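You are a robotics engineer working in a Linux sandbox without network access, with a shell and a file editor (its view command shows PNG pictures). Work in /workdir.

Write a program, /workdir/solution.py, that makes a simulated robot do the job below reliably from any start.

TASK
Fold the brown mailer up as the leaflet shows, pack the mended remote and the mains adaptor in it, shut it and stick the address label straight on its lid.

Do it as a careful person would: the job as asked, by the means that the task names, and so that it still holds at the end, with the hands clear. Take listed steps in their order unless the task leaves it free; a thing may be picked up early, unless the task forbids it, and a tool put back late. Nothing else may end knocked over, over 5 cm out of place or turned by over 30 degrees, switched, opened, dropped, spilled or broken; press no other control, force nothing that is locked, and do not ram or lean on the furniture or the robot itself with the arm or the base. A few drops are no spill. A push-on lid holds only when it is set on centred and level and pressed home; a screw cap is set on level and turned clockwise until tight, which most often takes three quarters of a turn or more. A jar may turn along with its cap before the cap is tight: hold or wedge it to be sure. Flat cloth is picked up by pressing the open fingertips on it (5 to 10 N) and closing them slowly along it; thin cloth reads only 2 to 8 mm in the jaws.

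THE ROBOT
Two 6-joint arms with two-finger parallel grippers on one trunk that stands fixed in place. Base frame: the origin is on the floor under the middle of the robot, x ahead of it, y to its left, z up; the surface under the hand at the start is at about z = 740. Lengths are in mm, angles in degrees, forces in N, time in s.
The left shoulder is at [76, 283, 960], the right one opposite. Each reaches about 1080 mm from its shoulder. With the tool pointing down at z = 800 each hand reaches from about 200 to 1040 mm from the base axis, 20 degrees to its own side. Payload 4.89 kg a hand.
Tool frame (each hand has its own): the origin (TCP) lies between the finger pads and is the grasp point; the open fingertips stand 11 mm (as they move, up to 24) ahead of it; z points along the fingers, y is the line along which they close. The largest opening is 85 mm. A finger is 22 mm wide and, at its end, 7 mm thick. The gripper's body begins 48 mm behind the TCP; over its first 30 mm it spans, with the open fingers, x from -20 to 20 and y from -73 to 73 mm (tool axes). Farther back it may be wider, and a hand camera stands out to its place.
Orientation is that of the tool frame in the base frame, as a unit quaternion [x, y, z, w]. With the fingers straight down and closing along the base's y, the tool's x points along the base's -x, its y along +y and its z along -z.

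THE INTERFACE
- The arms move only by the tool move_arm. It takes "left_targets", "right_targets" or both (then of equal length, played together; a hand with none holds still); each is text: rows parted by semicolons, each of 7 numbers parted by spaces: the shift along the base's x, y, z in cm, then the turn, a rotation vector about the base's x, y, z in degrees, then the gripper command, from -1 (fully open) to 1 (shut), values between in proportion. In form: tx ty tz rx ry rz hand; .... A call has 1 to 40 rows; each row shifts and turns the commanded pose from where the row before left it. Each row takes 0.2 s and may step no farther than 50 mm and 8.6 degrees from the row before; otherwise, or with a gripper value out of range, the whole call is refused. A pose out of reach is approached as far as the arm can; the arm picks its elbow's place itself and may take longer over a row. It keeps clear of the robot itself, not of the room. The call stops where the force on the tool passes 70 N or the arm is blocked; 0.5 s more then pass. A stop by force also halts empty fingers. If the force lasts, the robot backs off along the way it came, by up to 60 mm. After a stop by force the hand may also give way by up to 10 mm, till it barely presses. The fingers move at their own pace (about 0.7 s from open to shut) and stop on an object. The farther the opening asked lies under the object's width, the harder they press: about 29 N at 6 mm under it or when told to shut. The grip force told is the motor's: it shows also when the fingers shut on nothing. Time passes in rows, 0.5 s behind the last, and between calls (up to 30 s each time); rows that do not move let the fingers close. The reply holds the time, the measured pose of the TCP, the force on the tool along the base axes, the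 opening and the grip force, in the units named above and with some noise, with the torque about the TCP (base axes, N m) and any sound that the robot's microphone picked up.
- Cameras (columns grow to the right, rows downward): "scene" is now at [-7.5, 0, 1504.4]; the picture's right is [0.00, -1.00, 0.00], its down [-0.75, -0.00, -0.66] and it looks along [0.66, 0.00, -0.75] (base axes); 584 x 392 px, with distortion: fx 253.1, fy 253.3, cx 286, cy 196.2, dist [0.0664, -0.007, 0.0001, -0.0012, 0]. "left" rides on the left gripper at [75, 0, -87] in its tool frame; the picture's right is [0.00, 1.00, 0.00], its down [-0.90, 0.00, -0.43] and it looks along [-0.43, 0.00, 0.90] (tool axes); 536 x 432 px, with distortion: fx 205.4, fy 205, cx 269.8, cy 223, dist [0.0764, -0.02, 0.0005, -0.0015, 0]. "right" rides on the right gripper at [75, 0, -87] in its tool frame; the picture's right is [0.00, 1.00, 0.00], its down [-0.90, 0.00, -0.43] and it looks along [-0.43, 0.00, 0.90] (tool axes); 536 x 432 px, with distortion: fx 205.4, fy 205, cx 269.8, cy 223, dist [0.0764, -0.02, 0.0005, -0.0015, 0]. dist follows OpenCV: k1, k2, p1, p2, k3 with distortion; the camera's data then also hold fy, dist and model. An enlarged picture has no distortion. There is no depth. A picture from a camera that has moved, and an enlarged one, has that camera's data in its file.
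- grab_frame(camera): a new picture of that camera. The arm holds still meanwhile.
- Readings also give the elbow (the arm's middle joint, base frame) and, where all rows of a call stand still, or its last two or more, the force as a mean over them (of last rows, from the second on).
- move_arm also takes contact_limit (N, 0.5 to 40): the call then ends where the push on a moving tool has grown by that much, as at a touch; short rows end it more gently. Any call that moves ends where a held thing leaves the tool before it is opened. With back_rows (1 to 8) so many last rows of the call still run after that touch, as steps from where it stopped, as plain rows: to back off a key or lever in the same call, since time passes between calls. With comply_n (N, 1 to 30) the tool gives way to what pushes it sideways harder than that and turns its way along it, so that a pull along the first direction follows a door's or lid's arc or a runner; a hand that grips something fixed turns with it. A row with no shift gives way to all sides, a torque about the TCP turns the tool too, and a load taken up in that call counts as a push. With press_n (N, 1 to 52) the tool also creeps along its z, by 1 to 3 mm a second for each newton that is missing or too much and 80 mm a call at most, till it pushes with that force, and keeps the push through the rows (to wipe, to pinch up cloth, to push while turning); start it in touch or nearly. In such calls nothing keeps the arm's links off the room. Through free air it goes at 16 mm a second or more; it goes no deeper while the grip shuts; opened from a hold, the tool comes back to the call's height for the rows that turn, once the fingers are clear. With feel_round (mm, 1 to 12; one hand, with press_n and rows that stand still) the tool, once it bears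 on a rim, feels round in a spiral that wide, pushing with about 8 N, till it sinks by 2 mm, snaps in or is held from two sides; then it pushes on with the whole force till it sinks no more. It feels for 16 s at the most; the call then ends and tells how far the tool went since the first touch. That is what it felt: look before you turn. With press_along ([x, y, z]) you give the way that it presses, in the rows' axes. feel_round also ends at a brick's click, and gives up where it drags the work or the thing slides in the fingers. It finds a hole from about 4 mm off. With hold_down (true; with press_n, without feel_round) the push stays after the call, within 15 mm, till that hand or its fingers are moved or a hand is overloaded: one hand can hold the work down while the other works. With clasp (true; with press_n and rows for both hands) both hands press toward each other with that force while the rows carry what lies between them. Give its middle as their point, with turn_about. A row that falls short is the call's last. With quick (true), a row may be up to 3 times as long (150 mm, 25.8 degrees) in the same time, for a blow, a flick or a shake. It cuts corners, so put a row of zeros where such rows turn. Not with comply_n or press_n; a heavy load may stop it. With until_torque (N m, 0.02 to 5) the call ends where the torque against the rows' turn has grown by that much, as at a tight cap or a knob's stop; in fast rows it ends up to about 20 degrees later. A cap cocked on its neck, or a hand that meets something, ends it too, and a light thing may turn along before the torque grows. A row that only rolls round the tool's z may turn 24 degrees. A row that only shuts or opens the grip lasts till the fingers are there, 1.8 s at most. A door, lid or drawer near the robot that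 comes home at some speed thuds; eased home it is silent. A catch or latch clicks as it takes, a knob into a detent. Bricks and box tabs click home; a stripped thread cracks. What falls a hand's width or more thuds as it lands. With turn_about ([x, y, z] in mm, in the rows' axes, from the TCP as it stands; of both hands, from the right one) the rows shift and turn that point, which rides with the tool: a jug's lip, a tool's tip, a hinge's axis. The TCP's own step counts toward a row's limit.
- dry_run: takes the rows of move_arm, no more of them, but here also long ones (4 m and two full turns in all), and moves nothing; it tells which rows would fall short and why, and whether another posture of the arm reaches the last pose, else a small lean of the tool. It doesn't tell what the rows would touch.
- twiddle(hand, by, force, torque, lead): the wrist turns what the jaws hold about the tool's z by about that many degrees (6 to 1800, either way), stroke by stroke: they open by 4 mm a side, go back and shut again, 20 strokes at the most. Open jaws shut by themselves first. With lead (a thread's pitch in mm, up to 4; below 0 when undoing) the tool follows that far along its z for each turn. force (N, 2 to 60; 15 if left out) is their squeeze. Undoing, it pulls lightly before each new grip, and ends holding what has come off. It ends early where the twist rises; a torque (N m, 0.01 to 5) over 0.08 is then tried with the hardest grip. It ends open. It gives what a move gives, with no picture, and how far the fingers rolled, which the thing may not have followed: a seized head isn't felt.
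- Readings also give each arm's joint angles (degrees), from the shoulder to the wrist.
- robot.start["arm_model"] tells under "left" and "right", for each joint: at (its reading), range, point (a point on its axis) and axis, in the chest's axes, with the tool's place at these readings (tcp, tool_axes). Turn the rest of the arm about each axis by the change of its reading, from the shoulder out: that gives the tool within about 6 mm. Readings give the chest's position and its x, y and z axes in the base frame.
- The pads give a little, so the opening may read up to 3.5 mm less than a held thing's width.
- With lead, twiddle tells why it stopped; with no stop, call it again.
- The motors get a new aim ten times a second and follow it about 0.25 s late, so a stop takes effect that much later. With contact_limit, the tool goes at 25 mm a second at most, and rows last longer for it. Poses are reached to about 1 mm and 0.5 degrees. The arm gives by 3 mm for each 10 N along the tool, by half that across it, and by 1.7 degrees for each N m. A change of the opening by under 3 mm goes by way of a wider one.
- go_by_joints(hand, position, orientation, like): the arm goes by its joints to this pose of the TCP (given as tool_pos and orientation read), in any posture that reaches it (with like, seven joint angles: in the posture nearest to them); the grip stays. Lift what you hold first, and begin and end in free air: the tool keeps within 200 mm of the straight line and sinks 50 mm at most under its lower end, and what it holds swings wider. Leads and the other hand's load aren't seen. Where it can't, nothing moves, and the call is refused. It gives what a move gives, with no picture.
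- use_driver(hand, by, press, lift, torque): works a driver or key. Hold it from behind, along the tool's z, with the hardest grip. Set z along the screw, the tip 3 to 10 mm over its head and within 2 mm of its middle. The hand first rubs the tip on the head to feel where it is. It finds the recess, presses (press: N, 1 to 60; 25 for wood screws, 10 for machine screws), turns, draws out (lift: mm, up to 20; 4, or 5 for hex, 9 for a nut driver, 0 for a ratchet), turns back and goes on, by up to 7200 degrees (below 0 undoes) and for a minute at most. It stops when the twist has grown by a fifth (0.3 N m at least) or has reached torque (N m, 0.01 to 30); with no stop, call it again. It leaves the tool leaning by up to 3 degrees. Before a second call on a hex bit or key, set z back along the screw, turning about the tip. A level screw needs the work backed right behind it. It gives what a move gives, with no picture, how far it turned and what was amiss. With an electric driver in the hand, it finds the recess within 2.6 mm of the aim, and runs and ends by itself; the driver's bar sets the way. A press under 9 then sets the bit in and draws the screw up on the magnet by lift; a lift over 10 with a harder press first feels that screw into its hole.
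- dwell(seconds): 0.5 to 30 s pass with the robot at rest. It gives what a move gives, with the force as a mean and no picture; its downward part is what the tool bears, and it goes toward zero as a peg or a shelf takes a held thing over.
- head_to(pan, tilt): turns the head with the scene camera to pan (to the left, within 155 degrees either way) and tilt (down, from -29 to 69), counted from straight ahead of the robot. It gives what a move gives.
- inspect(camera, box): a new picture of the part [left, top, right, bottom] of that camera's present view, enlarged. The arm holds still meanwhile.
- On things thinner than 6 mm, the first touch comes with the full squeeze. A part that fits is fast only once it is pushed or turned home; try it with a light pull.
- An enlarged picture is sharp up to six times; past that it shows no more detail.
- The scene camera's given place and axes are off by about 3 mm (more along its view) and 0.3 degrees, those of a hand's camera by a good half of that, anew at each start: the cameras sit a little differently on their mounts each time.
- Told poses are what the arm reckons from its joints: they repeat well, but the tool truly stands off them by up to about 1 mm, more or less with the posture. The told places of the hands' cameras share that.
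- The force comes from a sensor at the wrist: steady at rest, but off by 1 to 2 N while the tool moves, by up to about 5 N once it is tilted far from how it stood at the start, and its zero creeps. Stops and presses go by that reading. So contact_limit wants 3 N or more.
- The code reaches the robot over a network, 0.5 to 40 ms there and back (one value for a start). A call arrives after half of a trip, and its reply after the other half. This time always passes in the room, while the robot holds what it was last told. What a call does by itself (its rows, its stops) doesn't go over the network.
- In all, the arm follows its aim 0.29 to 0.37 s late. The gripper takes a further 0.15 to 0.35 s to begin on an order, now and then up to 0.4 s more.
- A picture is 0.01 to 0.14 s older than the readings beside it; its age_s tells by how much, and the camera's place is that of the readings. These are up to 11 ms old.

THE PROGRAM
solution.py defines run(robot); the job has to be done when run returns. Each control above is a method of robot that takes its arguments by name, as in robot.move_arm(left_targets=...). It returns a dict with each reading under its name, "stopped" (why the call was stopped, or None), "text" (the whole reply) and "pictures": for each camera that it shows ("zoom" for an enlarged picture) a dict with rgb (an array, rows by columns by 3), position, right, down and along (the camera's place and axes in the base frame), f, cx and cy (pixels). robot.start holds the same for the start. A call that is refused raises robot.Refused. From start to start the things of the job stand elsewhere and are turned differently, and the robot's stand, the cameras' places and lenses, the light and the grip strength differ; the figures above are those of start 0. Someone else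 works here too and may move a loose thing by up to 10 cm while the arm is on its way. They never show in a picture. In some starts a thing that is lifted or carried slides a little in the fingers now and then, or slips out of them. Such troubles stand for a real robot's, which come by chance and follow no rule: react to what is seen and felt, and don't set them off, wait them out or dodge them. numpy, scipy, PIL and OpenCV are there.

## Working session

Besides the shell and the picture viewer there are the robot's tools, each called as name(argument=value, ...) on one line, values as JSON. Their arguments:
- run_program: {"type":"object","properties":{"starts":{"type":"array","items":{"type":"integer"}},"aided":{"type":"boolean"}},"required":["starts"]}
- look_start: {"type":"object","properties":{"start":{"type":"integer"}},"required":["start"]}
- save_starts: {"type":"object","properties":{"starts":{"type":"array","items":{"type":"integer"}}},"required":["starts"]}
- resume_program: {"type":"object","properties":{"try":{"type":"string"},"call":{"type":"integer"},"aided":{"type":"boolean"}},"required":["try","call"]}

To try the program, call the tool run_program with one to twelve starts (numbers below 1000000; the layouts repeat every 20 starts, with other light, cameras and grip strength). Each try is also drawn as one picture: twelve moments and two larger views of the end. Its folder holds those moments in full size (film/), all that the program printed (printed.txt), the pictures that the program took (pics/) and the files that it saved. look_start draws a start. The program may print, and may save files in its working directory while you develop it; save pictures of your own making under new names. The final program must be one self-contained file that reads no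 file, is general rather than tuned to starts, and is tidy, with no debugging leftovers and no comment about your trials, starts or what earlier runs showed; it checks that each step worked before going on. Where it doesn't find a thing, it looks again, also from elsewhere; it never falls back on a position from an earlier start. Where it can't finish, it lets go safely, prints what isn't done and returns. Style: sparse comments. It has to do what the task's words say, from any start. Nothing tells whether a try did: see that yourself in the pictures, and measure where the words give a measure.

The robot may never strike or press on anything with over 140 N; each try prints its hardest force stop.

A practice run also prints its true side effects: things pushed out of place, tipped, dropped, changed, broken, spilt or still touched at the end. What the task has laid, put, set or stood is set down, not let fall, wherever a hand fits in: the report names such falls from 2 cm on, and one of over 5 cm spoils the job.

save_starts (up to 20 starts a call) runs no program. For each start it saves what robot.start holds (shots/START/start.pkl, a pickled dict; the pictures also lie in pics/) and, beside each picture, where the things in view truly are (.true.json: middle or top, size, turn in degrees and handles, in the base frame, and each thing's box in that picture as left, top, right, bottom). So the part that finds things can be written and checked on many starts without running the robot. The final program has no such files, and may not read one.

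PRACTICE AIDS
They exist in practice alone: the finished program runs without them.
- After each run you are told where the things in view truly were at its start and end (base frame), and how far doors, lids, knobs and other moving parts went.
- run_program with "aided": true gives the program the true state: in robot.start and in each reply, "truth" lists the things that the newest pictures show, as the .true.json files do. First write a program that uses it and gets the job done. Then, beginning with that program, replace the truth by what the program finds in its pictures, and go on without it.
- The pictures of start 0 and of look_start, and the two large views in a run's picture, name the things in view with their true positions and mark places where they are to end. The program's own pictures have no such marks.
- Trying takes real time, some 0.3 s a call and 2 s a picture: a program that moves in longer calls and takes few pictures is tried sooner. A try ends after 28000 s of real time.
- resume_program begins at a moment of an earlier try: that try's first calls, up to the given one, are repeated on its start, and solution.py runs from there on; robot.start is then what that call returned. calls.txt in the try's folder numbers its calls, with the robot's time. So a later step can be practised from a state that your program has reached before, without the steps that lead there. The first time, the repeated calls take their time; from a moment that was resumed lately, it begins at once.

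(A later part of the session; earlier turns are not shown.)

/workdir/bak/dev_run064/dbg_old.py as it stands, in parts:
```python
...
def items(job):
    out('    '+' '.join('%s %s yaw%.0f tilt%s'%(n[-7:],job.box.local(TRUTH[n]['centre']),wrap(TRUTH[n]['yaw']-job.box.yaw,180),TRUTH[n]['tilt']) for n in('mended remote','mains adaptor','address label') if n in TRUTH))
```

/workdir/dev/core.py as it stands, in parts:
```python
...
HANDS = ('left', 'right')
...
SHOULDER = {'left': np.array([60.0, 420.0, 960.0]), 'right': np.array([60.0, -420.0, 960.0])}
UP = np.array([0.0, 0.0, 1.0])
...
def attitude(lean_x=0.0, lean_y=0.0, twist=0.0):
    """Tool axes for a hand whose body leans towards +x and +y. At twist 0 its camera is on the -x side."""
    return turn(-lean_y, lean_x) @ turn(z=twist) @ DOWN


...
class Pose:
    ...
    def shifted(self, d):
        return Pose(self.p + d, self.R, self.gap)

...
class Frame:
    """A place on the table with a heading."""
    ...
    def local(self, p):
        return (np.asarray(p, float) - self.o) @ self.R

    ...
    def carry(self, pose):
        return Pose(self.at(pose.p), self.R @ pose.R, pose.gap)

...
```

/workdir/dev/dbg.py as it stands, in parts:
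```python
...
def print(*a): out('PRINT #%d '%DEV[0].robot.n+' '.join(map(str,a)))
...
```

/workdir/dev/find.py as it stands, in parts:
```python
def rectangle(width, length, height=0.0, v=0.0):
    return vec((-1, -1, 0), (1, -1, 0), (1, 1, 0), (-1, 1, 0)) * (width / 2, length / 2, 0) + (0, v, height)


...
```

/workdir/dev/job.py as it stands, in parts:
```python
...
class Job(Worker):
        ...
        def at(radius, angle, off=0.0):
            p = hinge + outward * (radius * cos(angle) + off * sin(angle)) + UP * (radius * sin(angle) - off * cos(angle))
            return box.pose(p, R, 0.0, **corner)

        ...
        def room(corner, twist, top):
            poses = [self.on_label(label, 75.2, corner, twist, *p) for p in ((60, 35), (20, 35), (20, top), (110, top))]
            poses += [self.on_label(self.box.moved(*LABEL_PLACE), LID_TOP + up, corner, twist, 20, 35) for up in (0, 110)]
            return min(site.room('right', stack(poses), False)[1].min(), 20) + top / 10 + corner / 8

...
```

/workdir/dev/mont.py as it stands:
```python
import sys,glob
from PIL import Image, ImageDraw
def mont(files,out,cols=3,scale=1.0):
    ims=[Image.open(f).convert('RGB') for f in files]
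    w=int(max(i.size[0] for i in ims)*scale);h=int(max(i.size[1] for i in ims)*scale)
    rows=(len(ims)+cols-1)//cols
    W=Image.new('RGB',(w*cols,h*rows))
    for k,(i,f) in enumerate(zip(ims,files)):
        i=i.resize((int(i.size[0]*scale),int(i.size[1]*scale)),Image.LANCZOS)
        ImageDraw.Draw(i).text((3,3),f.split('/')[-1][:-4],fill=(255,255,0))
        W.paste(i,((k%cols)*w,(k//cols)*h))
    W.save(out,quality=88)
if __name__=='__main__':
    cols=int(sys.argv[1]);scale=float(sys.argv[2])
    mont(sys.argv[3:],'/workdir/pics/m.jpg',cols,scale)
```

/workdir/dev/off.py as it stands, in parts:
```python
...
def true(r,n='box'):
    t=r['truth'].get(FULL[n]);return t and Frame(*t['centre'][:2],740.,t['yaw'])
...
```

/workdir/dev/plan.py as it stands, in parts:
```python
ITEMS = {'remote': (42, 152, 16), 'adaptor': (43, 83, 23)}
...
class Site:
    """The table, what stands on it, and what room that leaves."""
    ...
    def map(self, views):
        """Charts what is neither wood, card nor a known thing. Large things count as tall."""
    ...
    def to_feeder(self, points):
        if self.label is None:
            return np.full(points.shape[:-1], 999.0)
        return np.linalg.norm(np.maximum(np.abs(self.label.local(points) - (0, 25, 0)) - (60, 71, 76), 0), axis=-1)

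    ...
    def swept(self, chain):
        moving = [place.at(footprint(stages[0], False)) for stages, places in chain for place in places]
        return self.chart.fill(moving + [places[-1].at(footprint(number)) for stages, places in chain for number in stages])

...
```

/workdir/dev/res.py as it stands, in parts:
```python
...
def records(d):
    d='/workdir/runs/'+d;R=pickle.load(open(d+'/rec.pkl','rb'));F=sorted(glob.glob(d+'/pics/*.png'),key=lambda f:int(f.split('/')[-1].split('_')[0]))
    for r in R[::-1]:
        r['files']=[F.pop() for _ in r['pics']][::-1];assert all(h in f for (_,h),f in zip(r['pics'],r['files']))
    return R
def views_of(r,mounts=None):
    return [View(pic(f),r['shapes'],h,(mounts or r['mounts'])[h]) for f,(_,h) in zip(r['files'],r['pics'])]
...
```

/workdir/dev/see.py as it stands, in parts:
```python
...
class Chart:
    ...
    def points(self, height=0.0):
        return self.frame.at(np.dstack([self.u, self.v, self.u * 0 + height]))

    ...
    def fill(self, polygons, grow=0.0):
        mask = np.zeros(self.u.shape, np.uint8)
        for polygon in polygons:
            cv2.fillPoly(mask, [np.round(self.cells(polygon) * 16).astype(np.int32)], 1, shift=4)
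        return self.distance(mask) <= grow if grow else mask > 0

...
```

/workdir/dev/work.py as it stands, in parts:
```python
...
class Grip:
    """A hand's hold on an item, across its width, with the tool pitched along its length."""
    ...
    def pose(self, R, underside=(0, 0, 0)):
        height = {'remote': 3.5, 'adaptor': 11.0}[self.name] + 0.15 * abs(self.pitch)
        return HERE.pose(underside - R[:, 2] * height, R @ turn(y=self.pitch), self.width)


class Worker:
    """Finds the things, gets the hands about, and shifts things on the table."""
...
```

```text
truly, at the start (base frame, mm): brown mailer middle [554.0, 16.0, 741.0], turned -70.0 degrees; mended remote middle [372.0, 117.0, 748.0], turned 158.0 degrees; brown mailer inside top [558.0, 18.0, 743.0], turned -70.0 degrees; mains adaptor middle [628.0, 246.0, 751.0], turned 155.0 degrees; address label middle [910.0, -223.0, 815.0], turned -34.0 degrees; brown mailer right inner wall middle [624.0, -176.0, 741.0], turned to 0.0 degrees (shut 90.0, open 0.0); brown mailer right wall top middle [612.0, -143.0, 741.0], turned to 0.0 degrees (shut 90.0, open 0.0); brown mailer right outer wall middle [600.0, -109.0, 741.0], turned to -0.0 degrees (shut 90.0, open 0.0); brown mailer right front ear middle [512.0, -131.0, 741.0], turned to -0.0 degrees (shut 90.0, open 0.0); brown mailer right back ear middle [681.0, -69.0, 741.0], turned to 0.0 degrees (shut 90.0, open 0.0); brown mailer left lid wing middle [686.0, 186.0, 741.0], turned to 0.0 degrees (shut 90.0, open 0.0); brown mailer left back ear middle [596.0, 164.0, 741.0], turned to 0.0 degrees (shut 90.0, open 0.0); brown mailer right lid wing middle [764.0, -28.0, 741.0], turned to 0.0 degrees (shut 90.0, open 0.0); brown mailer left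 inner wall middle [483.0, 208.0, 741.0], turned to 0.0 degrees (shut 90.0, open 0.0); brown mailer left wall top middle [495.0, 175.0, 741.0], turned to 0.0 degrees (shut 90.0, open 0.0); brown mailer front wall middle [468.0, -15.0, 741.0], turned to 0.0 degrees (shut 90.0, open 0.0)
truly, at the end (base frame, mm): brown mailer middle [512.0, -5.0, 741.0], turned -69.0 degrees; address label middle [526.0, -24.0, 806.0], turned -69.0 degrees; brown mailer left wall top middle [478.0, 86.0, 807.0], turned to 85.5 degrees (shut 90.0, open 0.0); brown mailer right wall top middle [546.0, -97.0, 807.0], turned to 84.8 degrees (shut 90.0, open 0.0); brown mailer lid middle [518.0, -3.0, 804.0], turned to 96.2 degrees (shut 90.0, open 0.0); brown mailer left lid wing middle [487.0, 79.0, 780.0], turned to 93.9 degrees (shut 90.0, open 0.0); brown mailer left inner wall middle [479.0, 83.0, 775.0], turned to 93.8 degrees (shut 90.0, open 0.0); brown mailer left outer wall middle [477.0, 89.0, 774.0], turned to 89.5 degrees (shut 90.0, open 0.0); brown mailer left front ear middle [445.0, 74.0, 775.0], turned to 89.5 degrees (shut 90.0, open 0.0); brown mailer right lid wing middle [550.0, -87.0, 780.0], turned to 89.5 degrees (shut 90.0, open 0.0); brown mailer right inner wall middle [545.0, -93.0, 775.0], turned to 94.5 degrees (shut 90.0, open 0.0); brown mailer right outer wall middle [548.0, -100.0, 774.0], turned to 89.6 degrees (shut 90.0, open 0.0); brown mailer back wall middle [569.0, 16.0, 774.0], turned to 86.1 degrees (shut 90.0, open 0.0); brown mailer tuck flap middle [462.0, -24.0, 773.0], turned to 82.8 degrees (shut 90.0, open 0.0); brown mailer right front ear middle [513.0, -109.0, 775.0], turned to 89.5 degrees (shut 90.0, open 0.0); brown mailer front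 wall middle [454.0, -27.0, 774.0], turned to 85.0 degrees (shut 90.0, open 0.0)
truly, parts that move: brown mailer right inner wall turns from 90 (shut) to 0 (open) degrees: 0 at the start, -0.1 to 116.9 on the way, 94.5 at the end; brown mailer right wall top turns from 90 (shut) to 0 (open) degrees: 0 at the start, 0 to 85.9 on the way, 84.8 at the end; brown mailer right outer wall turns from 90 (shut) to 0 (open) degrees: -0 at the start, -0 to 90.3 on the way, 89.6 at the end; brown mailer right front ear turns from 90 (shut) to 0 (open) degrees: -0 at the start, -20.6 to 150.8 on the way, 89.5 at the end; brown mailer right back ear turns from 90 (shut) to 0 (open) degrees: 0 at the start, -50.4 to 150 on the way, 89.5 at the end; brown mailer left lid wing turns from 90 (shut) to 0 (open) degrees: 0 at the start, 0 to 160.1 on the way, 93.9 at the end; brown mailer left back ear turns from 90 (shut) to 0 (open) degrees: 0 at the start, -50.4 to 150.1 on the way, 89.5 at the end; brown mailer right lid wing turns from 90 (shut) to 0 (open) degrees: 0 at the start, 0 to 160.7 on the way, 89.5 at the end

start 37: the program ran to its end; ended at 1255 s after 622 calls; force stops 0; side effects: none; picture: runs/064_start37/film.png
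truly, at the start (base frame, mm): brown mailer middle [711.0, 115.0, 741.0], turned -145.0 degrees; mended remote middle [551.0, 262.0, 748.0], turned -23.0 degrees; brown mailer inside top [714.0, 112.0, 743.0], turned -145.0 degrees; mains adaptor middle [691.0, 379.0, 751.0], turned -149.0 degrees; address label middle [840.0, -256.0, 815.0], turned -64.0 degrees; brown mailer right inner wall middle [544.0, -3.0, 741.0], turned to 0.0 degrees (shut 90.0, open 0.0); brown mailer right wall top middle [573.0, 17.0, 741.0], turned to 0.0 degrees (shut 90.0, open 0.0); brown mailer right back ear middle [662.0, -30.0, 741.0], turned to 0.0 degrees (shut 90.0, open 0.0); brown mailer right outer wall middle [602.0, 38.0, 741.0], turned to -0.0 degrees (shut 90.0, open 0.0); brown mailer right lid wing middle [724.0, -99.0, 741.0], turned to 0.0 degrees (shut 90.0, open 0.0); brown mailer right front ear middle [558.0, 117.0, 741.0], turned to -0.0 degrees (shut 90.0, open 0.0); brown mailer back wall middle [764.0, 40.0, 741.0], turned to -0.0 degrees (shut 90.0, open 0.0); brown mailer lid middle [816.0, -33.0, 741.0], turned to -0.0 degrees (shut 90.0, open 0.0); brown mailer front wall middle [659.0, 190.0, 741.0], turned to 0.0 degrees (shut 90.0, open 0.0); brown mailer left front ear middle [760.0, 260.0, 741.0], turned to -0.0 degrees (shut 90.0, open 0.0); brown mailer tuck flap middle [866.0, -103.0, 741.0], turned to -0.0 degrees (shut 90.0, open 0.0)
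truly, at the end (base frame, mm): address label middle [561.0, 86.0, 806.0], turned -107.0 degrees; brown mailer left wall top middle [591.0, 199.0, 807.0], turned to 81.4 degrees (shut 90.0, open 0.0); brown mailer lid middle [563.0, 105.0, 804.0], turned to 91.2 degrees (shut 90.0, open 0.0); brown mailer left front ear middle [557.0, 208.0, 775.0], turned to 89.5 degrees (shut 90.0, open 0.0); brown mailer front wall middle [504.0, 122.0, 774.0], turned to 85.7 degrees (shut 90.0, open 0.0); brown mailer tuck flap middle [509.0, 121.0, 773.0], turned to 88.3 degrees (shut 90.0, open 0.0); brown mailer left inner wall middle [590.0, 195.0, 776.0], turned to 97.9 degrees (shut 90.0, open 0.0); brown mailer right wall top middle [535.0, 11.0, 807.0], turned to 82.8 degrees (shut 90.0, open 0.0); brown mailer left outer wall middle [592.0, 202.0, 774.0], turned to 89.6 degrees (shut 90.0, open 0.0); brown mailer back wall middle [619.0, 88.0, 774.0], turned to 91.1 degrees (shut 90.0, open 0.0); brown mailer right lid wing middle [538.0, 19.0, 780.0], turned to 89.2 degrees (shut 90.0, open 0.0); brown mailer right inner wall middle [536.0, 15.0, 775.0], turned to 96.5 degrees (shut 90.0, open 0.0); brown mailer right outer wall middle [534.0, 8.0, 774.0], turned to 89.6 degrees (shut 90.0, open 0.0); brown mailer right front ear middle [501.0, 21.0, 775.0], turned to 89.5 degrees (shut 90.0, open 0.0); label feeder middle [873.0, -240.0, 777.0], turned -64.0 degrees
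truly, parts that move: brown mailer right inner wall turns from 90 (shut) to 0 (open) degrees: 0 at the start, 0 to 110.2 on the way, 96.5 at the end; brown mailer right wall top turns from 90 (shut) to 0 (open) degrees: 0 at the start, 0 to 89.2 on the way, 82.8 at the end; brown mailer right back ear turns from 90 (shut) to 0 (open) degrees: 0 at the start, -58.7 to 149.8 on the way, 89.5 at the end; brown mailer right outer wall turns from 90 (shut) to 0 (open) degrees: -0 at the start, -0 to 90.3 on the way, 89.6 at the end; brown mailer right lid wing turns from 90 (shut) to 0 (open) degrees: 0 at the start, 0 to 160.1 on the way, 89.2 at the end; brown mailer right front ear turns from 90 (shut) to 0 (open) degrees: -0 at the start, -22.3 to 149.6 on the way, 89.5 at the end; brown mailer back wall turns from 90 (shut) to 0 (open) degrees: -0 at the start, -0.1 to 155.1 on the way, 91.1 at the end; brown mailer lid turns from 90 (shut) to 0 (open) degrees: -0 at the start, -108.7 to 91.2 on the way, 91.2 at the end

start 36: the program ran to its end; ended at 1104 s after 543 calls; force stops 0; side effects: none; picture: runs/064_start36/film.png
truly, at the start (base frame, mm): brown mailer middle [542.0, 34.0, 741.0], turned -52.0 degrees; mended remote middle [344.0, 230.0, 748.0], turned 132.0 degrees; brown mailer inside top [546.0, 37.0, 743.0], turned -52.0 degrees; mains adaptor middle [492.0, 321.0, 751.0], turned -162.0 degrees; address label middle [866.0, -128.0, 815.0], turned -12.0 degrees; brown mailer right front ear middle [547.0, -119.0, 741.0], turned to -0.0 degrees (shut 90.0, open 0.0); brown mailer left lid wing middle [616.0, 236.0, 741.0], turned to 0.0 degrees (shut 90.0, open 0.0); brown mailer right outer wall middle [624.0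, -71.0, 741.0], turned to -0.0 degrees (shut 90.0, open 0.0); brown mailer right wall top middle [646.0, -99.0, 741.0], turned to 0.0 degrees (shut 90.0, open 0.0); brown mailer right inner wall middle [668.0, -127.0, 741.0], turned to 0.0 degrees (shut 90.0, open 0.0); brown mailer front wall middle [470.0, -22.0, 741.0], turned to 0.0 degrees (shut 90.0, open 0.0); brown mailer left back ear middle [537.0, 187.0, 741.0], turned to 0.0 degrees (shut 90.0, open 0.0); brown mailer right back ear middle [690.0, -8.0, 741.0], turned to 0.0 degrees (shut 90.0, open 0.0); brown mailer tuck flap middle [754.0, 199.0, 741.0], turned to -0.0 degrees (shut 90.0, open 0.0); brown mailer left inner wall middle [417.0, 196.0, 741.0], turned to 0.0 degrees (shut 90.0, open 0.0); brown mailer lid middle [686.0, 146.0, 741.0], turned to -0.0 degrees (shut 90.0, open 0.0)
truly, at the end (base frame, mm): brown mailer middle [556.0, -12.0, 741.0], turned -56.0 degrees; address label middle [572.0, -27.0, 806.0], turned -57.0 degrees; brown mailer left wall top middle [502.0, 69.0, 807.0], turned to 89.2 degrees (shut 90.0, open 0.0); brown mailer right wall top middle [611.0, -93.0, 807.0], turned to 85.8 degrees (shut 90.0, open 0.0); brown mailer left lid wing middle [510.0, 62.0, 780.0], turned to 94.5 degrees (shut 90.0, open 0.0); brown mailer lid middle [558.0, -11.0, 804.0], turned to 93.2 degrees (shut 90.0, open 0.0); brown mailer left outer wall middle [500.0, 72.0, 774.0], turned to 89.6 degrees (shut 90.0, open 0.0); brown mailer left inner wall middle [504.0, 66.0, 775.0], turned to 90.1 degrees (shut 90.0, open 0.0); brown mailer right lid wing middle [609.0, -85.0, 780.0], turned to 89.8 degrees (shut 90.0, open 0.0); brown mailer left front ear middle [472.0, 49.0, 775.0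], turned to 89.5 degrees (shut 90.0, open 0.0); brown mailer right inner wall middle [608.0, -90.0, 775.0], turned to 93.6 degrees (shut 90.0, open 0.0); brown mailer right outer wall middle [612.0, -96.0, 774.0], turned to 89.6 degrees (shut 90.0, open 0.0); brown mailer right front ear middle [581.0, -113.0, 775.0], turned to 89.5 degrees (shut 90.0, open 0.0); brown mailer back wall middle [606.0, 21.0, 774.0], turned to 89.1 degrees (shut 90.0, open 0.0); brown mailer tuck flap middle [510.0, -43.0, 773.0], turned to 86.1 degrees (shut 90.0, open 0.0); brown mailer front wall middle [505.0, -46.0, 774.0], turned to 85.1 degrees (shut 90.0, open 0.0)
truly, parts that move: brown mailer right front ear turns from 90 (shut) to 0 (open) degrees: -0 at the start, -22.6 to 150.4 on the way, 89.5 at the end; brown mailer left lid wing turns from 90 (shut) to 0 (open) degrees: 0 at the start, 0 to 161.1 on the way, 94.5 at the end; brown mailer right outer wall turns from 90 (shut) to 0 (open) degrees: -0 at the start, -0 to 90.3 on the way, 89.6 at the end; brown mailer right wall top turns from 90 (shut) to 0 (open) degrees: 0 at the start, 0 to 91.4 on the way, 85.8 at the end; brown mailer right inner wall turns from 90 (shut) to 0 (open) degrees: 0 at the start, 0 to 110.4 on the way, 93.6 at the end; brown mailer front wall turns from 90 (shut) to 0 (open) degrees: 0 at the start, 0 to 144.6 on the way, 85.1 at the end; brown mailer left back ear turns from 90 (shut) to 0 (open) degrees: 0 at the start, -59.9 to 150.7 on the way, 89.5 at the end; brown mailer right back ear turns from 90 (shut) to 0 (open) degrees: 0 at the start, -59.9 to 150.3 on the way, 89.5 at the end

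start 24: the program ran to its end; ended at 1181 s after 575 calls; force stops 0; side effects: none; picture: runs/064_start24/film.png
truly, at the start (base frame, mm): brown mailer middle [611.0, 32.0, 741.0], turned -108.0 degrees; mended remote middle [547.0, 298.0, 748.0], turned -6.0 degrees; brown mailer inside top [615.0, 30.0, 743.0], turned -108.0 degrees; mains adaptor middle [792.0, 224.0, 751.0], turned -134.0 degrees; address label middle [761.0, -295.0, 815.0], turned -88.0 degrees; label feeder middle [798.0, -294.0, 777.0], turned -88.0 degrees; brown mailer right back ear middle [659.0, -114.0, 741.0], turned to 0.0 degrees (shut 90.0, open 0.0); brown mailer right inner wall middle [549.0, -163.0, 741.0], turned to 0.0 degrees (shut 90.0, open 0.0); brown mailer right wall top middle [559.0, -130.0, 741.0], turned to 0.0 degrees (shut 90.0, open 0.0); brown mailer right lid wing middle [750.0, -132.0, 741.0], turned to 0.0 degrees (shut 90.0, open 0.0); brown mailer right outer wall middle [570.0, -95.0, 741.0], turned to -0.0 degrees (shut 90.0, open 0.0); brown mailer back wall middle [699.0, 4.0, 741.0], turned to -0.0 degrees (shut 90.0, open 0.0); brown mailer right front ear middle [488.0, -58.0, 741.0], turned to -0.0 degrees (shut 90.0, open 0.0); brown mailer lid middle [784.0, -24.0, 741.0], turned to -0.0 degrees (shut 90.0, open 0.0); mast saddle middle [605.0, -480.0, 748.0], turned 0.0 degrees; brown mailer left front ear middle [563.0, 177.0, 741.0], turned to -0.0 degrees (shut 90.0, open 0.0)
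truly, at the end (base frame, mm): brown mailer middle [576.0, 36.0, 741.0], turned -94.0 degrees; address label middle [576.0, 17.0, 806.0], turned -93.0 degrees; brown mailer left wall top middle [582.0, 134.0, 807.0], turned to 85.9 degrees (shut 90.0, open 0.0); brown mailer right wall top middle [570.0, -61.0, 807.0], turned to 81.1 degrees (shut 90.0, open 0.0); brown mailer left lid wing middle [582.0, 124.0, 780.0], turned to 93.8 degrees (shut 90.0, open 0.0); brown mailer right lid wing middle [571.0, -54.0, 780.0], turned to 89.5 degrees (shut 90.0, open 0.0); brown mailer lid middle [576.0, 36.0, 804.0], turned to 91.2 degrees (shut 90.0, open 0.0); brown mailer left inner wall middle [582.0, 130.0, 775.0], turned to 93.5 degrees (shut 90.0, open 0.0); brown mailer left outer wall middle [582.0, 137.0, 774.0], turned to 89.6 degrees (shut 90.0, open 0.0); brown mailer right inner wall middle [570.0, -58.0, 776.0], turned to 98.2 degrees (shut 90.0, open 0.0); brown mailer right outer wall middle [569.0, -65.0, 774.0], turned to 89.6 degrees (shut 90.0, open 0.0); brown mailer left front ear middle [546.0, 136.0, 775.0], turned to 89.5 degrees (shut 90.0, open 0.0); brown mailer right front ear middle [534.0, -59.0, 775.0], turned to 89.5 degrees (shut 90.0, open 0.0); brown mailer back wall middle [634.0, 32.0, 774.0], turned to 91.1 degrees (shut 90.0, open 0.0); brown mailer tuck flap middle [519.0, 40.0, 773.0], turned to 88.2 degrees (shut 90.0, open 0.0); brown mailer front wall middle [514.0, 40.0, 774.0], turned to 84.8 degrees (shut 90.0, open 0.0)
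truly, parts that move: brown mailer right back ear turns from 90 (shut) to 0 (open) degrees: 0 at the start, -44.9 to 150.1 on the way, 89.5 at the end; brown mailer right inner wall turns from 90 (shut) to 0 (open) degrees: 0 at the start, 0 to 111.5 on the way, 98.2 at the end; brown mailer right wall top turns from 90 (shut) to 0 (open) degrees: 0 at the start, 0 to 82.3 on the way, 81.1 at the end; brown mailer right lid wing turns from 90 (shut) to 0 (open) degrees: 0 at the start, 0 to 158.8 on the way, 89.5 at the end; brown mailer right outer wall turns from 90 (shut) to 0 (open) degrees: -0 at the start, -0 to 90 on the way, 89.6 at the end; brown mailer back wall turns from 90 (shut) to 0 (open) degrees: -0 at the start, -0.1 to 151.1 on the way, 91.1 at the end; brown mailer right front ear turns from 90 (shut) to 0 (open) degrees: -0 at the start, -22.4 to 150.2 on the way, 89.5 at the end; brown mailer lid turns from 90 (shut) to 0 (open) degrees: -0 at the start, -101.3 to 91.2 on the way, 91.2 at the end
```

```bash
cd /workdir/runs; for s in 21 27 35; do echo "=== $s"; grep -E 'PRINT|!|Trace|Error|SUBST|JUMP' 064_start$s/log.txt | cut -c1-190 | head -14; done; echo; for s in 22 23 26 32 38 30 37 36 24; do grep -E 'PRINT|!|Trace|Error' 064_start$s/log.txt | cut -c1-130 | sed "s/^/$s /"; done
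```

```text
=== 21
 !STOP #56 make_room/drag/drag stopped in row 6 (left hand): the force on the tool passed its limit at 70 N (the readings are from after the 
PRINT #56 Trying again to crease the right wing: a hand ran into something.
 !STOP #294 raise_front/fold_over stopped in row 5 (right hand): the force on the tool passed its limit at 70 N (the readings are from after the
PRINT #294 Trying again to raise the front wall: a hand ran into something.
raise_front/fix #305 t587 [-0.2 0.6]+0.3>[-1.4 0.9]+0.3 0.50/210 SUBST?
PRINT #305 Trying again to raise the front wall: the mailer is not where it was.
raise_front/fix #314 t596 [-0.4 0.7]+0.3>[-1.4 0.8]+0.4 0.50/210 SUBST?
raise_front/fix #323 t614 [-1.4 0.9]+0.4>[1.4 -0.6]+0.1 0.55/110 SUBST?
PRINT #330 Trying again to raise the front wall: the finger lost the edge.
overview/<genexpr> #337 t637 [2.7 -4.]-0.9>[0.5 0.7]-0.5 0.74/312 SUBST?
overview/<genexpr> #337 t637 [-0.4 2.]-0.0>[0.5 0.7]-0.5 0.74/312 SUBST?
raise_front/fix #341 t642 [0.5 0.7]-0.5>[-0.6 0.8]-0.5 0.51/207 SUBST?
raise_front/fix #350 t660 [-0.8 0.7]-0.5>[3. 0.3]-0.5 0.55/110 SUBST?
PRINT #358 Trying again to raise the front wall: the finger lost the edge.
=== 27
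 JUMP #399 let_go/grip/see mains adaptor [502.0, 73.0, 765.0]->[501.0, 72.0, 754.0] yaw -165.0->-164.0
 !STOP #448 drag/drag/settle stopped in row 5 (left hand): the force on the tool changed by as much as was asked; the commanded pose now li
PRINT #448 Trying again to stick the label on: something is in the way of the left hand.
 !STOP #459 drag/drag/settle stopped in row 5 (left hand): the force on the tool changed by as much as was asked; the commanded pose now li
PRINT #459 Trying again to stick the label on: something is in the way of the left hand.
 !STOP #470 drag/drag/settle stopped in row 5 (left hand): the force on the tool changed by as much as was asked; the commanded pose now li
PRINT #470 Trying again to stick the label on: something is in the way of the left hand.
 !STOP #481 drag/drag/settle stopped in row 5 (left hand): the force on the tool changed by as much as was asked; the commanded pose now li
PRINT #481 Trying again to stick the label on: something is in the way of the left hand.
 !STOP #492 drag/drag/settle stopped in row 5 (left hand): the force on the tool changed by as much as was asked; the commanded pose now li
PRINT #492 Trying again to stick the label on: something is in the way of the left hand.
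PRINT #492 Stopped: it did not work in five tries. Not done: stick the label on, press the label down.
=== 35
 JUMP #433 pick/settle/see mended remote [945.0, -190.0, 748.0]->[1009.0, -234.0, 748.0] yaw 165.0->164.0
 JUMP #434 pick/settle/see mended remote [1009.0, -234.0, 748.0]->[1024.0, -244.0, 748.0] yaw 164.0->162.0
PRINT #441 Trying again to pack the remote: the remote is not where it was.
PRINT #445 Stopped: the remote is out of reach. Not done: pack the remote, pack the adaptor, shut the lid, stick the label on, press the label down.

23  !STOP #629 stick_label/peel_label/settle stopped in row 5 (right hand): the force on the tool changed by as much as was asked; th
23 PRINT #629 Trying again to stick the label on: something is in the way of the right hand.
32 PRINT #26 Trying again to crease the right wing: the remote slipped out.
32 PRINT #67 Trying again to crease the right wing: the adaptor slipped out.
37  !HEARD #484 pack/travel thud
37 PRINT #489 Trying again to pack the adaptor: the adaptor slipped out.
24 PRINT #21 Trying again to crease the right wing: the remote is not where it was.
```

```bash
cd /workdir/runs; grep -E '^#(5[1-7]|29[1-5]) ' 064_start21/detail.txt | cut -c1-210; grep -E 'read' 064_start21/log.txt | tail -6; grep -E 'park|drag' 064_start35/log.txt | cut -c1-120; grep -E '^#(48[0-5]) |HEARD' 064_start37/detail.txt | cut -c1-200; grep -E '^#(62[5-9]) ' 064_start23/detail.txt | cut -c1-200
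```

```text
#51 t122 make_room/drag/drag l[-204.2 -0.4 3.] F[0 0 2] g0.0 r[-0.7 -90.9 3.] F[0 0 0] g0.0 box[2.2 0.7]-0.2 
#52 t122 make_room/drag/drag l[-204.3 -0.5 2.9] F[-1 -1 8] g0.0 r[-0.4 -90.7 2.6] F[0 -1 6] g0.0 box[2.2 0.7]-0.2 
#53 t123 make_room/drag/drag l[-204.3 -0.5 2.8] F[-2 -2 11] g0.0 r[-0.4 -90.7 2.6] F[0 -2 9] g0.0 box[2.2 0.7]-0.2 
#54 t125 make_room/drag/drag l[-244.4 8.8 2.8] F[6 -1 12] g0.0 r[-44.6 -89.3 2.5] F[5 -2 10] g0.0 box[-24.9 2.2]-2.2 
#55 t127 make_room/drag/drag l[-287.8 18.1 2.7] F[5 -3 12] g0.0 r[-92.9 -88.8 2.6] F[6 -1 10] g0.0 box[-54.1 2.8]-5.2 
#56 t129 make_room/drag/drag l[-308.7 22.8 2.9] F[0 0 1] g0.0 r[-115.6 -88.7 3.] F[0 0 0] g0.0 box[-69.8 2.6]-6.2 STOP row 6 (left hand): the force on the tool passed its limit a 
#57 t130 recover/withdraw/rise l[-308.6 22.9 89.5] F[0 0 0] g0.0 r[-115.3 -88.6 89.6] F[1 0 0] g0.0 box[-69.8 2.6]-6.2 
#291 t570 raise_front/lift_edge l[25.8 -120.8 42.1] F[0 -12 4] g0.0 r[38.4 19. 6.4] F[3 3 38] g0.0 box[-0.5 -0.5]+0.1 fW=39 
#292 t572 raise_front/lift_edge l[25.5 -140.5 6.1] F[0 1 0] g0.0 r[38.4 19. 6.4] F[3 2 38] g0.0 box[-0.5 -0.5]+0.1 fW=14 
#293 t574 raise_front/fold_over l[-35.1 -138.9 7.4] F[0 1 -1] g0.0 r[38.4 18.8 6.4] F[4 2 39] g0.0 box[-0.5 -0.7]+0.1 
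#294 t575 raise_front/fold_over l[-36.1 -129.3 7.7] F[0 1 0] g0.0 r[38.4 20.2 6.8] F[4 1 5] g0.0 box[-0.7 2.3]-0.9 fW=16 STOP row 5 (right hand): the force on the tool passed its limit 
#295 t576 recover/withdraw/rise l[-35.9 -130.2 90.4] F[-1 0 -1] g0.0 r[38.4 20. 6.7] F[1 2 3] g0.0 box[-0.7 2.3]-0.9 
 read #271 bW 84/82 Lid -70/-65
 !STOP #294 raise_front/fold_over stopped in row 5 (right hand): the force on the tool passed its limit at 70 N (the readings are from after the
 read #301 fW 0/15
 read #310 fW 0/15
 read #337 fW 0/18
 read #369 fW 0/20
parked #27 remote [-0.3 2.2]+0.0
parked #44 adaptor [0.3 0.1]+0.0
drag #67 by [-231.1 16.9]-10 left [100.5 9.2]+4.9
drag #88 by [-100.6 -0.4]-5 left [21.4 1.7]+2.3
drag #104 by [-11.7 -0.2]-2 left [6.7 0.1]+1.4
drag #357 by [73.3 13.2]-10 left [0.8 -2.]-0.2
#480 t976 pack/pick/settle l[-348.1 42.6 16.6] F[0 2 0] g67.1 box[-0.4 -4.]+0.1 
#481 t978 pack/pick/grip l[-348.1 42.6 11.7] F[0 1 2] g43.9 box[-0.4 -4.]+0.1 
#482 t979 pack/pick l[-348.1 42.5 41.1] F[1 1 0] g43.9 box[-0.4 -4.]+0.1 load[0.1 0.1 21.8] tilt0 
#483 t981 pack/travel/rise l[-347.9 42.3 192.1] F[0 1 -1] g43.9 box[-0.4 -4.]+0.1 load[0.2 -0.2 21.8] tilt0 
#484 t984 pack/travel l[-214.4 19.2 190.3] F[1 1 0] g0.0 r[385.4 102.4 311.7] F[1 -1 0] g0.0 box[-0.4 -4.]+0.1 load[-50.5 19. 202.1] tilt0 STOP row 13 (left hand): the held thing left the tool; the co
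** !HEARD #484 pack/travel thud
#485 t988 pack/travel l[-0.3 -18. 189.1] F[1 2 0] g0.0 r[131.4 224. 299.2] F[0 1 0] g0.0 box[-0.4 -4.]+0.1 load[262.8 79.5 190.2] tilt0 
#626 t1192 stick_label/peel_label/travel r[367.7 467.2 127.9] F[-1 2 -2] g21.4 box[-1. 1.5]-0.7 lab[317.4 430.2 75.]+93/0 z[814.0, 816.0] 
#627 t1194 stick_label/peel_label/settle r[368.3 467. 72.8] F[-1 2 -2] g21.4 box[-1. 1.5]-0.7 lab[317.4 430.2 75.]+93/0 z[814.0, 816.0] 
#628 t1195 stick_label/peel_label/settle r[367.6 467.7 74.8] F[-1 2 -3] g21.4 box[-1. 1.5]-0.7 lab[317.4 430.2 75.]+93/0 z[814.0, 816.0] 
#629 t1197 stick_label/peel_label/settle r[346.6 467.1 78.4] F[1 2 -2] g21.4 box[-1. 1.5]-0.7 lab[317.4 430.2 75.]+93/0 z[814.0, 816.0] STOP row 5 (right hand): the force on the tool changed by as muc
```

```bash
cd /workdir/dev; cat fake.py | head -70; cd ../runs; grep -h 'peel_label/settle' 06[24]_*/detail.txt | grep -E ' 7[89]\.[0-9]*\]| 8[0-9]\.[0-9]*\]' | sed -E 's/.*r\[[^ ]* [^ ]* ([0-9.]*)\] (F[^g]*)g.*/\1 \2/' | tr '\n' ';' | cut -c1-900
```

```text
from data import *
import re,time,traceback
src=''.join(open('/workdir/dev/%s.py'%n).read() for n in('core','see','find','plan','work','job'))
src=re.sub(r"raise Slip\(.*","pass",src).replace('GIVE = 0.25','GIVE = 0.0').replace("self.load = None\n            self.seek","return\n            self.seek")
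exec(src)
np.set_printoptions(precision=0,suppress=True,linewidth=200)
T=pickle.load(open('/workdir/dev/tables.pkl','rb'))
def fr(t): return Frame(*t['centre'][:2],740,t['yaw'])
class Fake:
    Refused=KeyboardInterrupt
    def __init__(s,n):
        st=start(n);s.P={h:Pose(st[h+'_tool_pos'],Rotation.from_quat(st[h+'_orientation']).as_matrix(),85) for h in HANDS};s.rec=[];s.stage='';s.start=s.rep();s.t=0
    def rep(s):
        r={'stopped':None,'text':''}
        for h,p in s.P.items():
            r.update({h+'_tool_pos':p.p.copy(),h+'_orientation':Rotation.from_matrix(p.R).as_quat(),h+'_finger_gap':p.gap,h+'_wrist_force':[0,0,0],h+'_ft_torque':[0,0,0]})
        return r
    def move_arm(s,**k):
        rows={h:[list(map(float,r.split())) for r in k[h+'_targets'].split(';')] for h in HANDS if h+'_targets' in k}
        assert len({len(r) for r in rows.values()})==1
        f=sys._getframe();names=[]
        while f: names.append(f.f_code.co_name);f=f.f_back
        tag='/'.join([n for n in names[::-1] if n not in('<module>','attempt','go','move','_play','move_arm','confirm','look_over','begin')][-3:])
        for i in range(len(next(iter(rows.values())))):
            for h in rows:
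                r=rows[h][i];p=s.P[h];assert np.linalg.norm(r[:3])<=5 and np.linalg.norm(r[3:6])<=8.6,(r,tag)
                s.P[h]=Pose(p.p+np.array(r[:3])*10,turn(*r[3:6])@p.R,(1-r[6])*42.5)
            s.t+=max(.2,np.linalg.norm(r[:3])*.4*('contact_limit' in k));s.rec.append((tag,dict(s.P)))
        s.t+=.5
        return s.rep()
    def dwell(s,seconds): s.t+=seconds;return s.rep()
class OK:
    def __init__(s,views,frame,*a,**k): s.frame=frame
    def share(s): return 1.
Fit=OK;OK.found=np.ones(3)
class Silhouette:
    def __init__(s,*a): pass
    def place(s,f,a): return f
    def bends(s,f,a,l): return a
def go(n):
    t0=time.time();f=Fake(n);job=Job(f);job.look=lambda hands=0:[]
    tr=truth(n);site=job.site=Site(Frame(*T[n]));table=site.table
    job.rise(HANDS,320);job.look_over(table.at((410,215,0)),420,380);job.look_over(table.at((390,215,0)),260,380,(0,180))
    site.label=fr(tr['address label']);site.items={'remote':fr(tr['mended remote']),'adaptor':fr(tr['mains adaptor'])};job.box=fr(tr['brown mailer'])
    p=f'/workdir/runs/048_start{n}/survey.pkl'
    if glob.glob(p):
        D=pickle.load(open(p,'rb'));site.map([View(D[c],D['shapes'],c) for c in HANDS])
    else:
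        m=site.chart.fill([site.table.at(rectangle(420,200)+(765,460,0))]);site.tall=site.clutter=site.chart.distance(m)
    ev=[]
    for name in ('drag','park'):
        def w(*a,g=getattr(job,name),name=name): ev.append(name[0]+str(k));return g(*a)
        setattr(job,name,w)
    try:
        for k,step in enumerate(job.steps()): job.attempt(*step)
    except Trouble as e: print(n,'TROUBLE',step[1],e,f.rec[-1][0])
    S={h:stack([P[h] for _,P in f.rec]) for h in HANDS};bad={}
    for h in HANDS: S[h].gap=30
    (a,l),(b,r)=(site.room(h,S[h],False) for h in HANDS);sp=np.minimum(spacing(a[:,15:],b),spacing(a,b[:,15:]))-10;hh=spacing(a[:,:15],b[:,:15])+10
    for k,(tag,_) in enumerate(f.rec):
        for key,v in (('L',l[k]),('R',r[k]),('S',sp[k]),('H',hh[k])):
            if v<3: bad[tag+':'+key]=min(bad.get(tag+':'+key,99),int(v))
    print(n,'t%d cpu%d'%(f.t,time.time()-t0),' '.join(ev),bad,flush=True)
    return job,f
if __name__=='__main__':
    for n in map(int,sys.argv[1:]): go(n)
78.3 F[3 0 -1] ;87.3 F[3 0 -1] ;87. F[3 0 -1] ;86.7 F[0 3 -1] ;87.2 F[1 3 0] ;78. F[3 -2 -1] ;86.6 F[3 -2 -1] ;86.2 F[0 0 0] ;78.7 F[12 1 0] ;86.8 F[3 1 0] ;86.7 F[3 2 0] ;86. F[0 -2 -2] ;85.7 F[0 0 -2] ;86.7 F[0 0 -2] ;78.3 F[4 0 0] ;86.5 F[4 0 0] ;86.4 F[4 0 0] ;86.3 F[3 0 2] ;86.4 F[0 2 -1] ;78.4 F[5 -1 2] ;86.4 F[1 0 1] ;86.8 F[0 0 2] ;86.8 F[-3 1 2] ;78.4 F[1 2 -2] ;86.8 F[-1 2 -3] ;86.4 F[1 0 1] ;86.9 F[0 3 -1] ;86.9 F[-1 2 -1] ;86.8 F[0 2 -1] ;78. F[5 -2 -1] ;86.5 F[2 0 -1] ;86.2 F[2 0 -1] ;86.9 F[1 1 -2] ;86.6 F[0 1 0] ;86.6 F[2 -1 3] ;86.9 F[2 0 3] ;
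```

```bash
cd /workdir/dev; cat > t18.py <<'E'
from off import *
R=records('064_start35');r=R[-1]
site=Site(Frame(*r['table']));site.label=true(r,'label');site.items={n:true(R[1],n) for n in ITEMS}
site.map([v for q in R[:2] for v in views_of(q,r['mounts'])])
w=Worker.__new__(Worker);w.site=site
it=true(r,'remote');print(it.o,it.yaw,site.table.local(it.o),site.table.local(site.label.o))
for p in (0,18,-18,30,-30):
    g=Grip('right','remote',p)
    print(p,[[round(float(site.room('right',it.carry(g.pose(attitude(0,0,t))).shifted(UP*up))[1])) for up in (0,150)] for t in (90,270)])
chain=site.chain(0,true(R[1]));zone=site.swept(chain)
im=np.zeros(zone.shape+(3,),np.uint8);im[site.top]=(90,60,30);im[zone>0]=(200,160,90);im[site.clutter<1]=(0,0,255);im[site.to_feeder(site.chart.points())<1]=(255,255,255)
d=np.min([np.linalg.norm((site.chart.points()-SHOULDER[h])[...,:2],axis=-1) for h in HANDS],0);im[abs(d-800)<3]=(255,0,0);im[abs(d-900)<3]=(255,0,0)
for n in ITEMS:
    im[site.chart.fill([site.items[n].at(rectangle(*ITEMS[n][:2]))])>0]=(0,255,0)
    im[site.chart.fill([true(R[-8],n).at(rectangle(*ITEMS[n][:2]))])>0]=(0,255,255)
Image.fromarray(im[::-1][:200]).resize((700,400),0).save('/workdir/pics/m.png')
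E
python3 t18.py
```

```text
[1024. -244.  740.] 162.0 [737.7 319.5   0. ] [749.7 102.4   0. ]
0 [[-60, -81], [-60, -81]]
18 [[-23, -42], [-103, -123]]
-18 [[-103, -123], [-23, -42]]
30 [[-4, -18], [-133, -151]]
-30 [[-133, -151], [-4, -18]]
```

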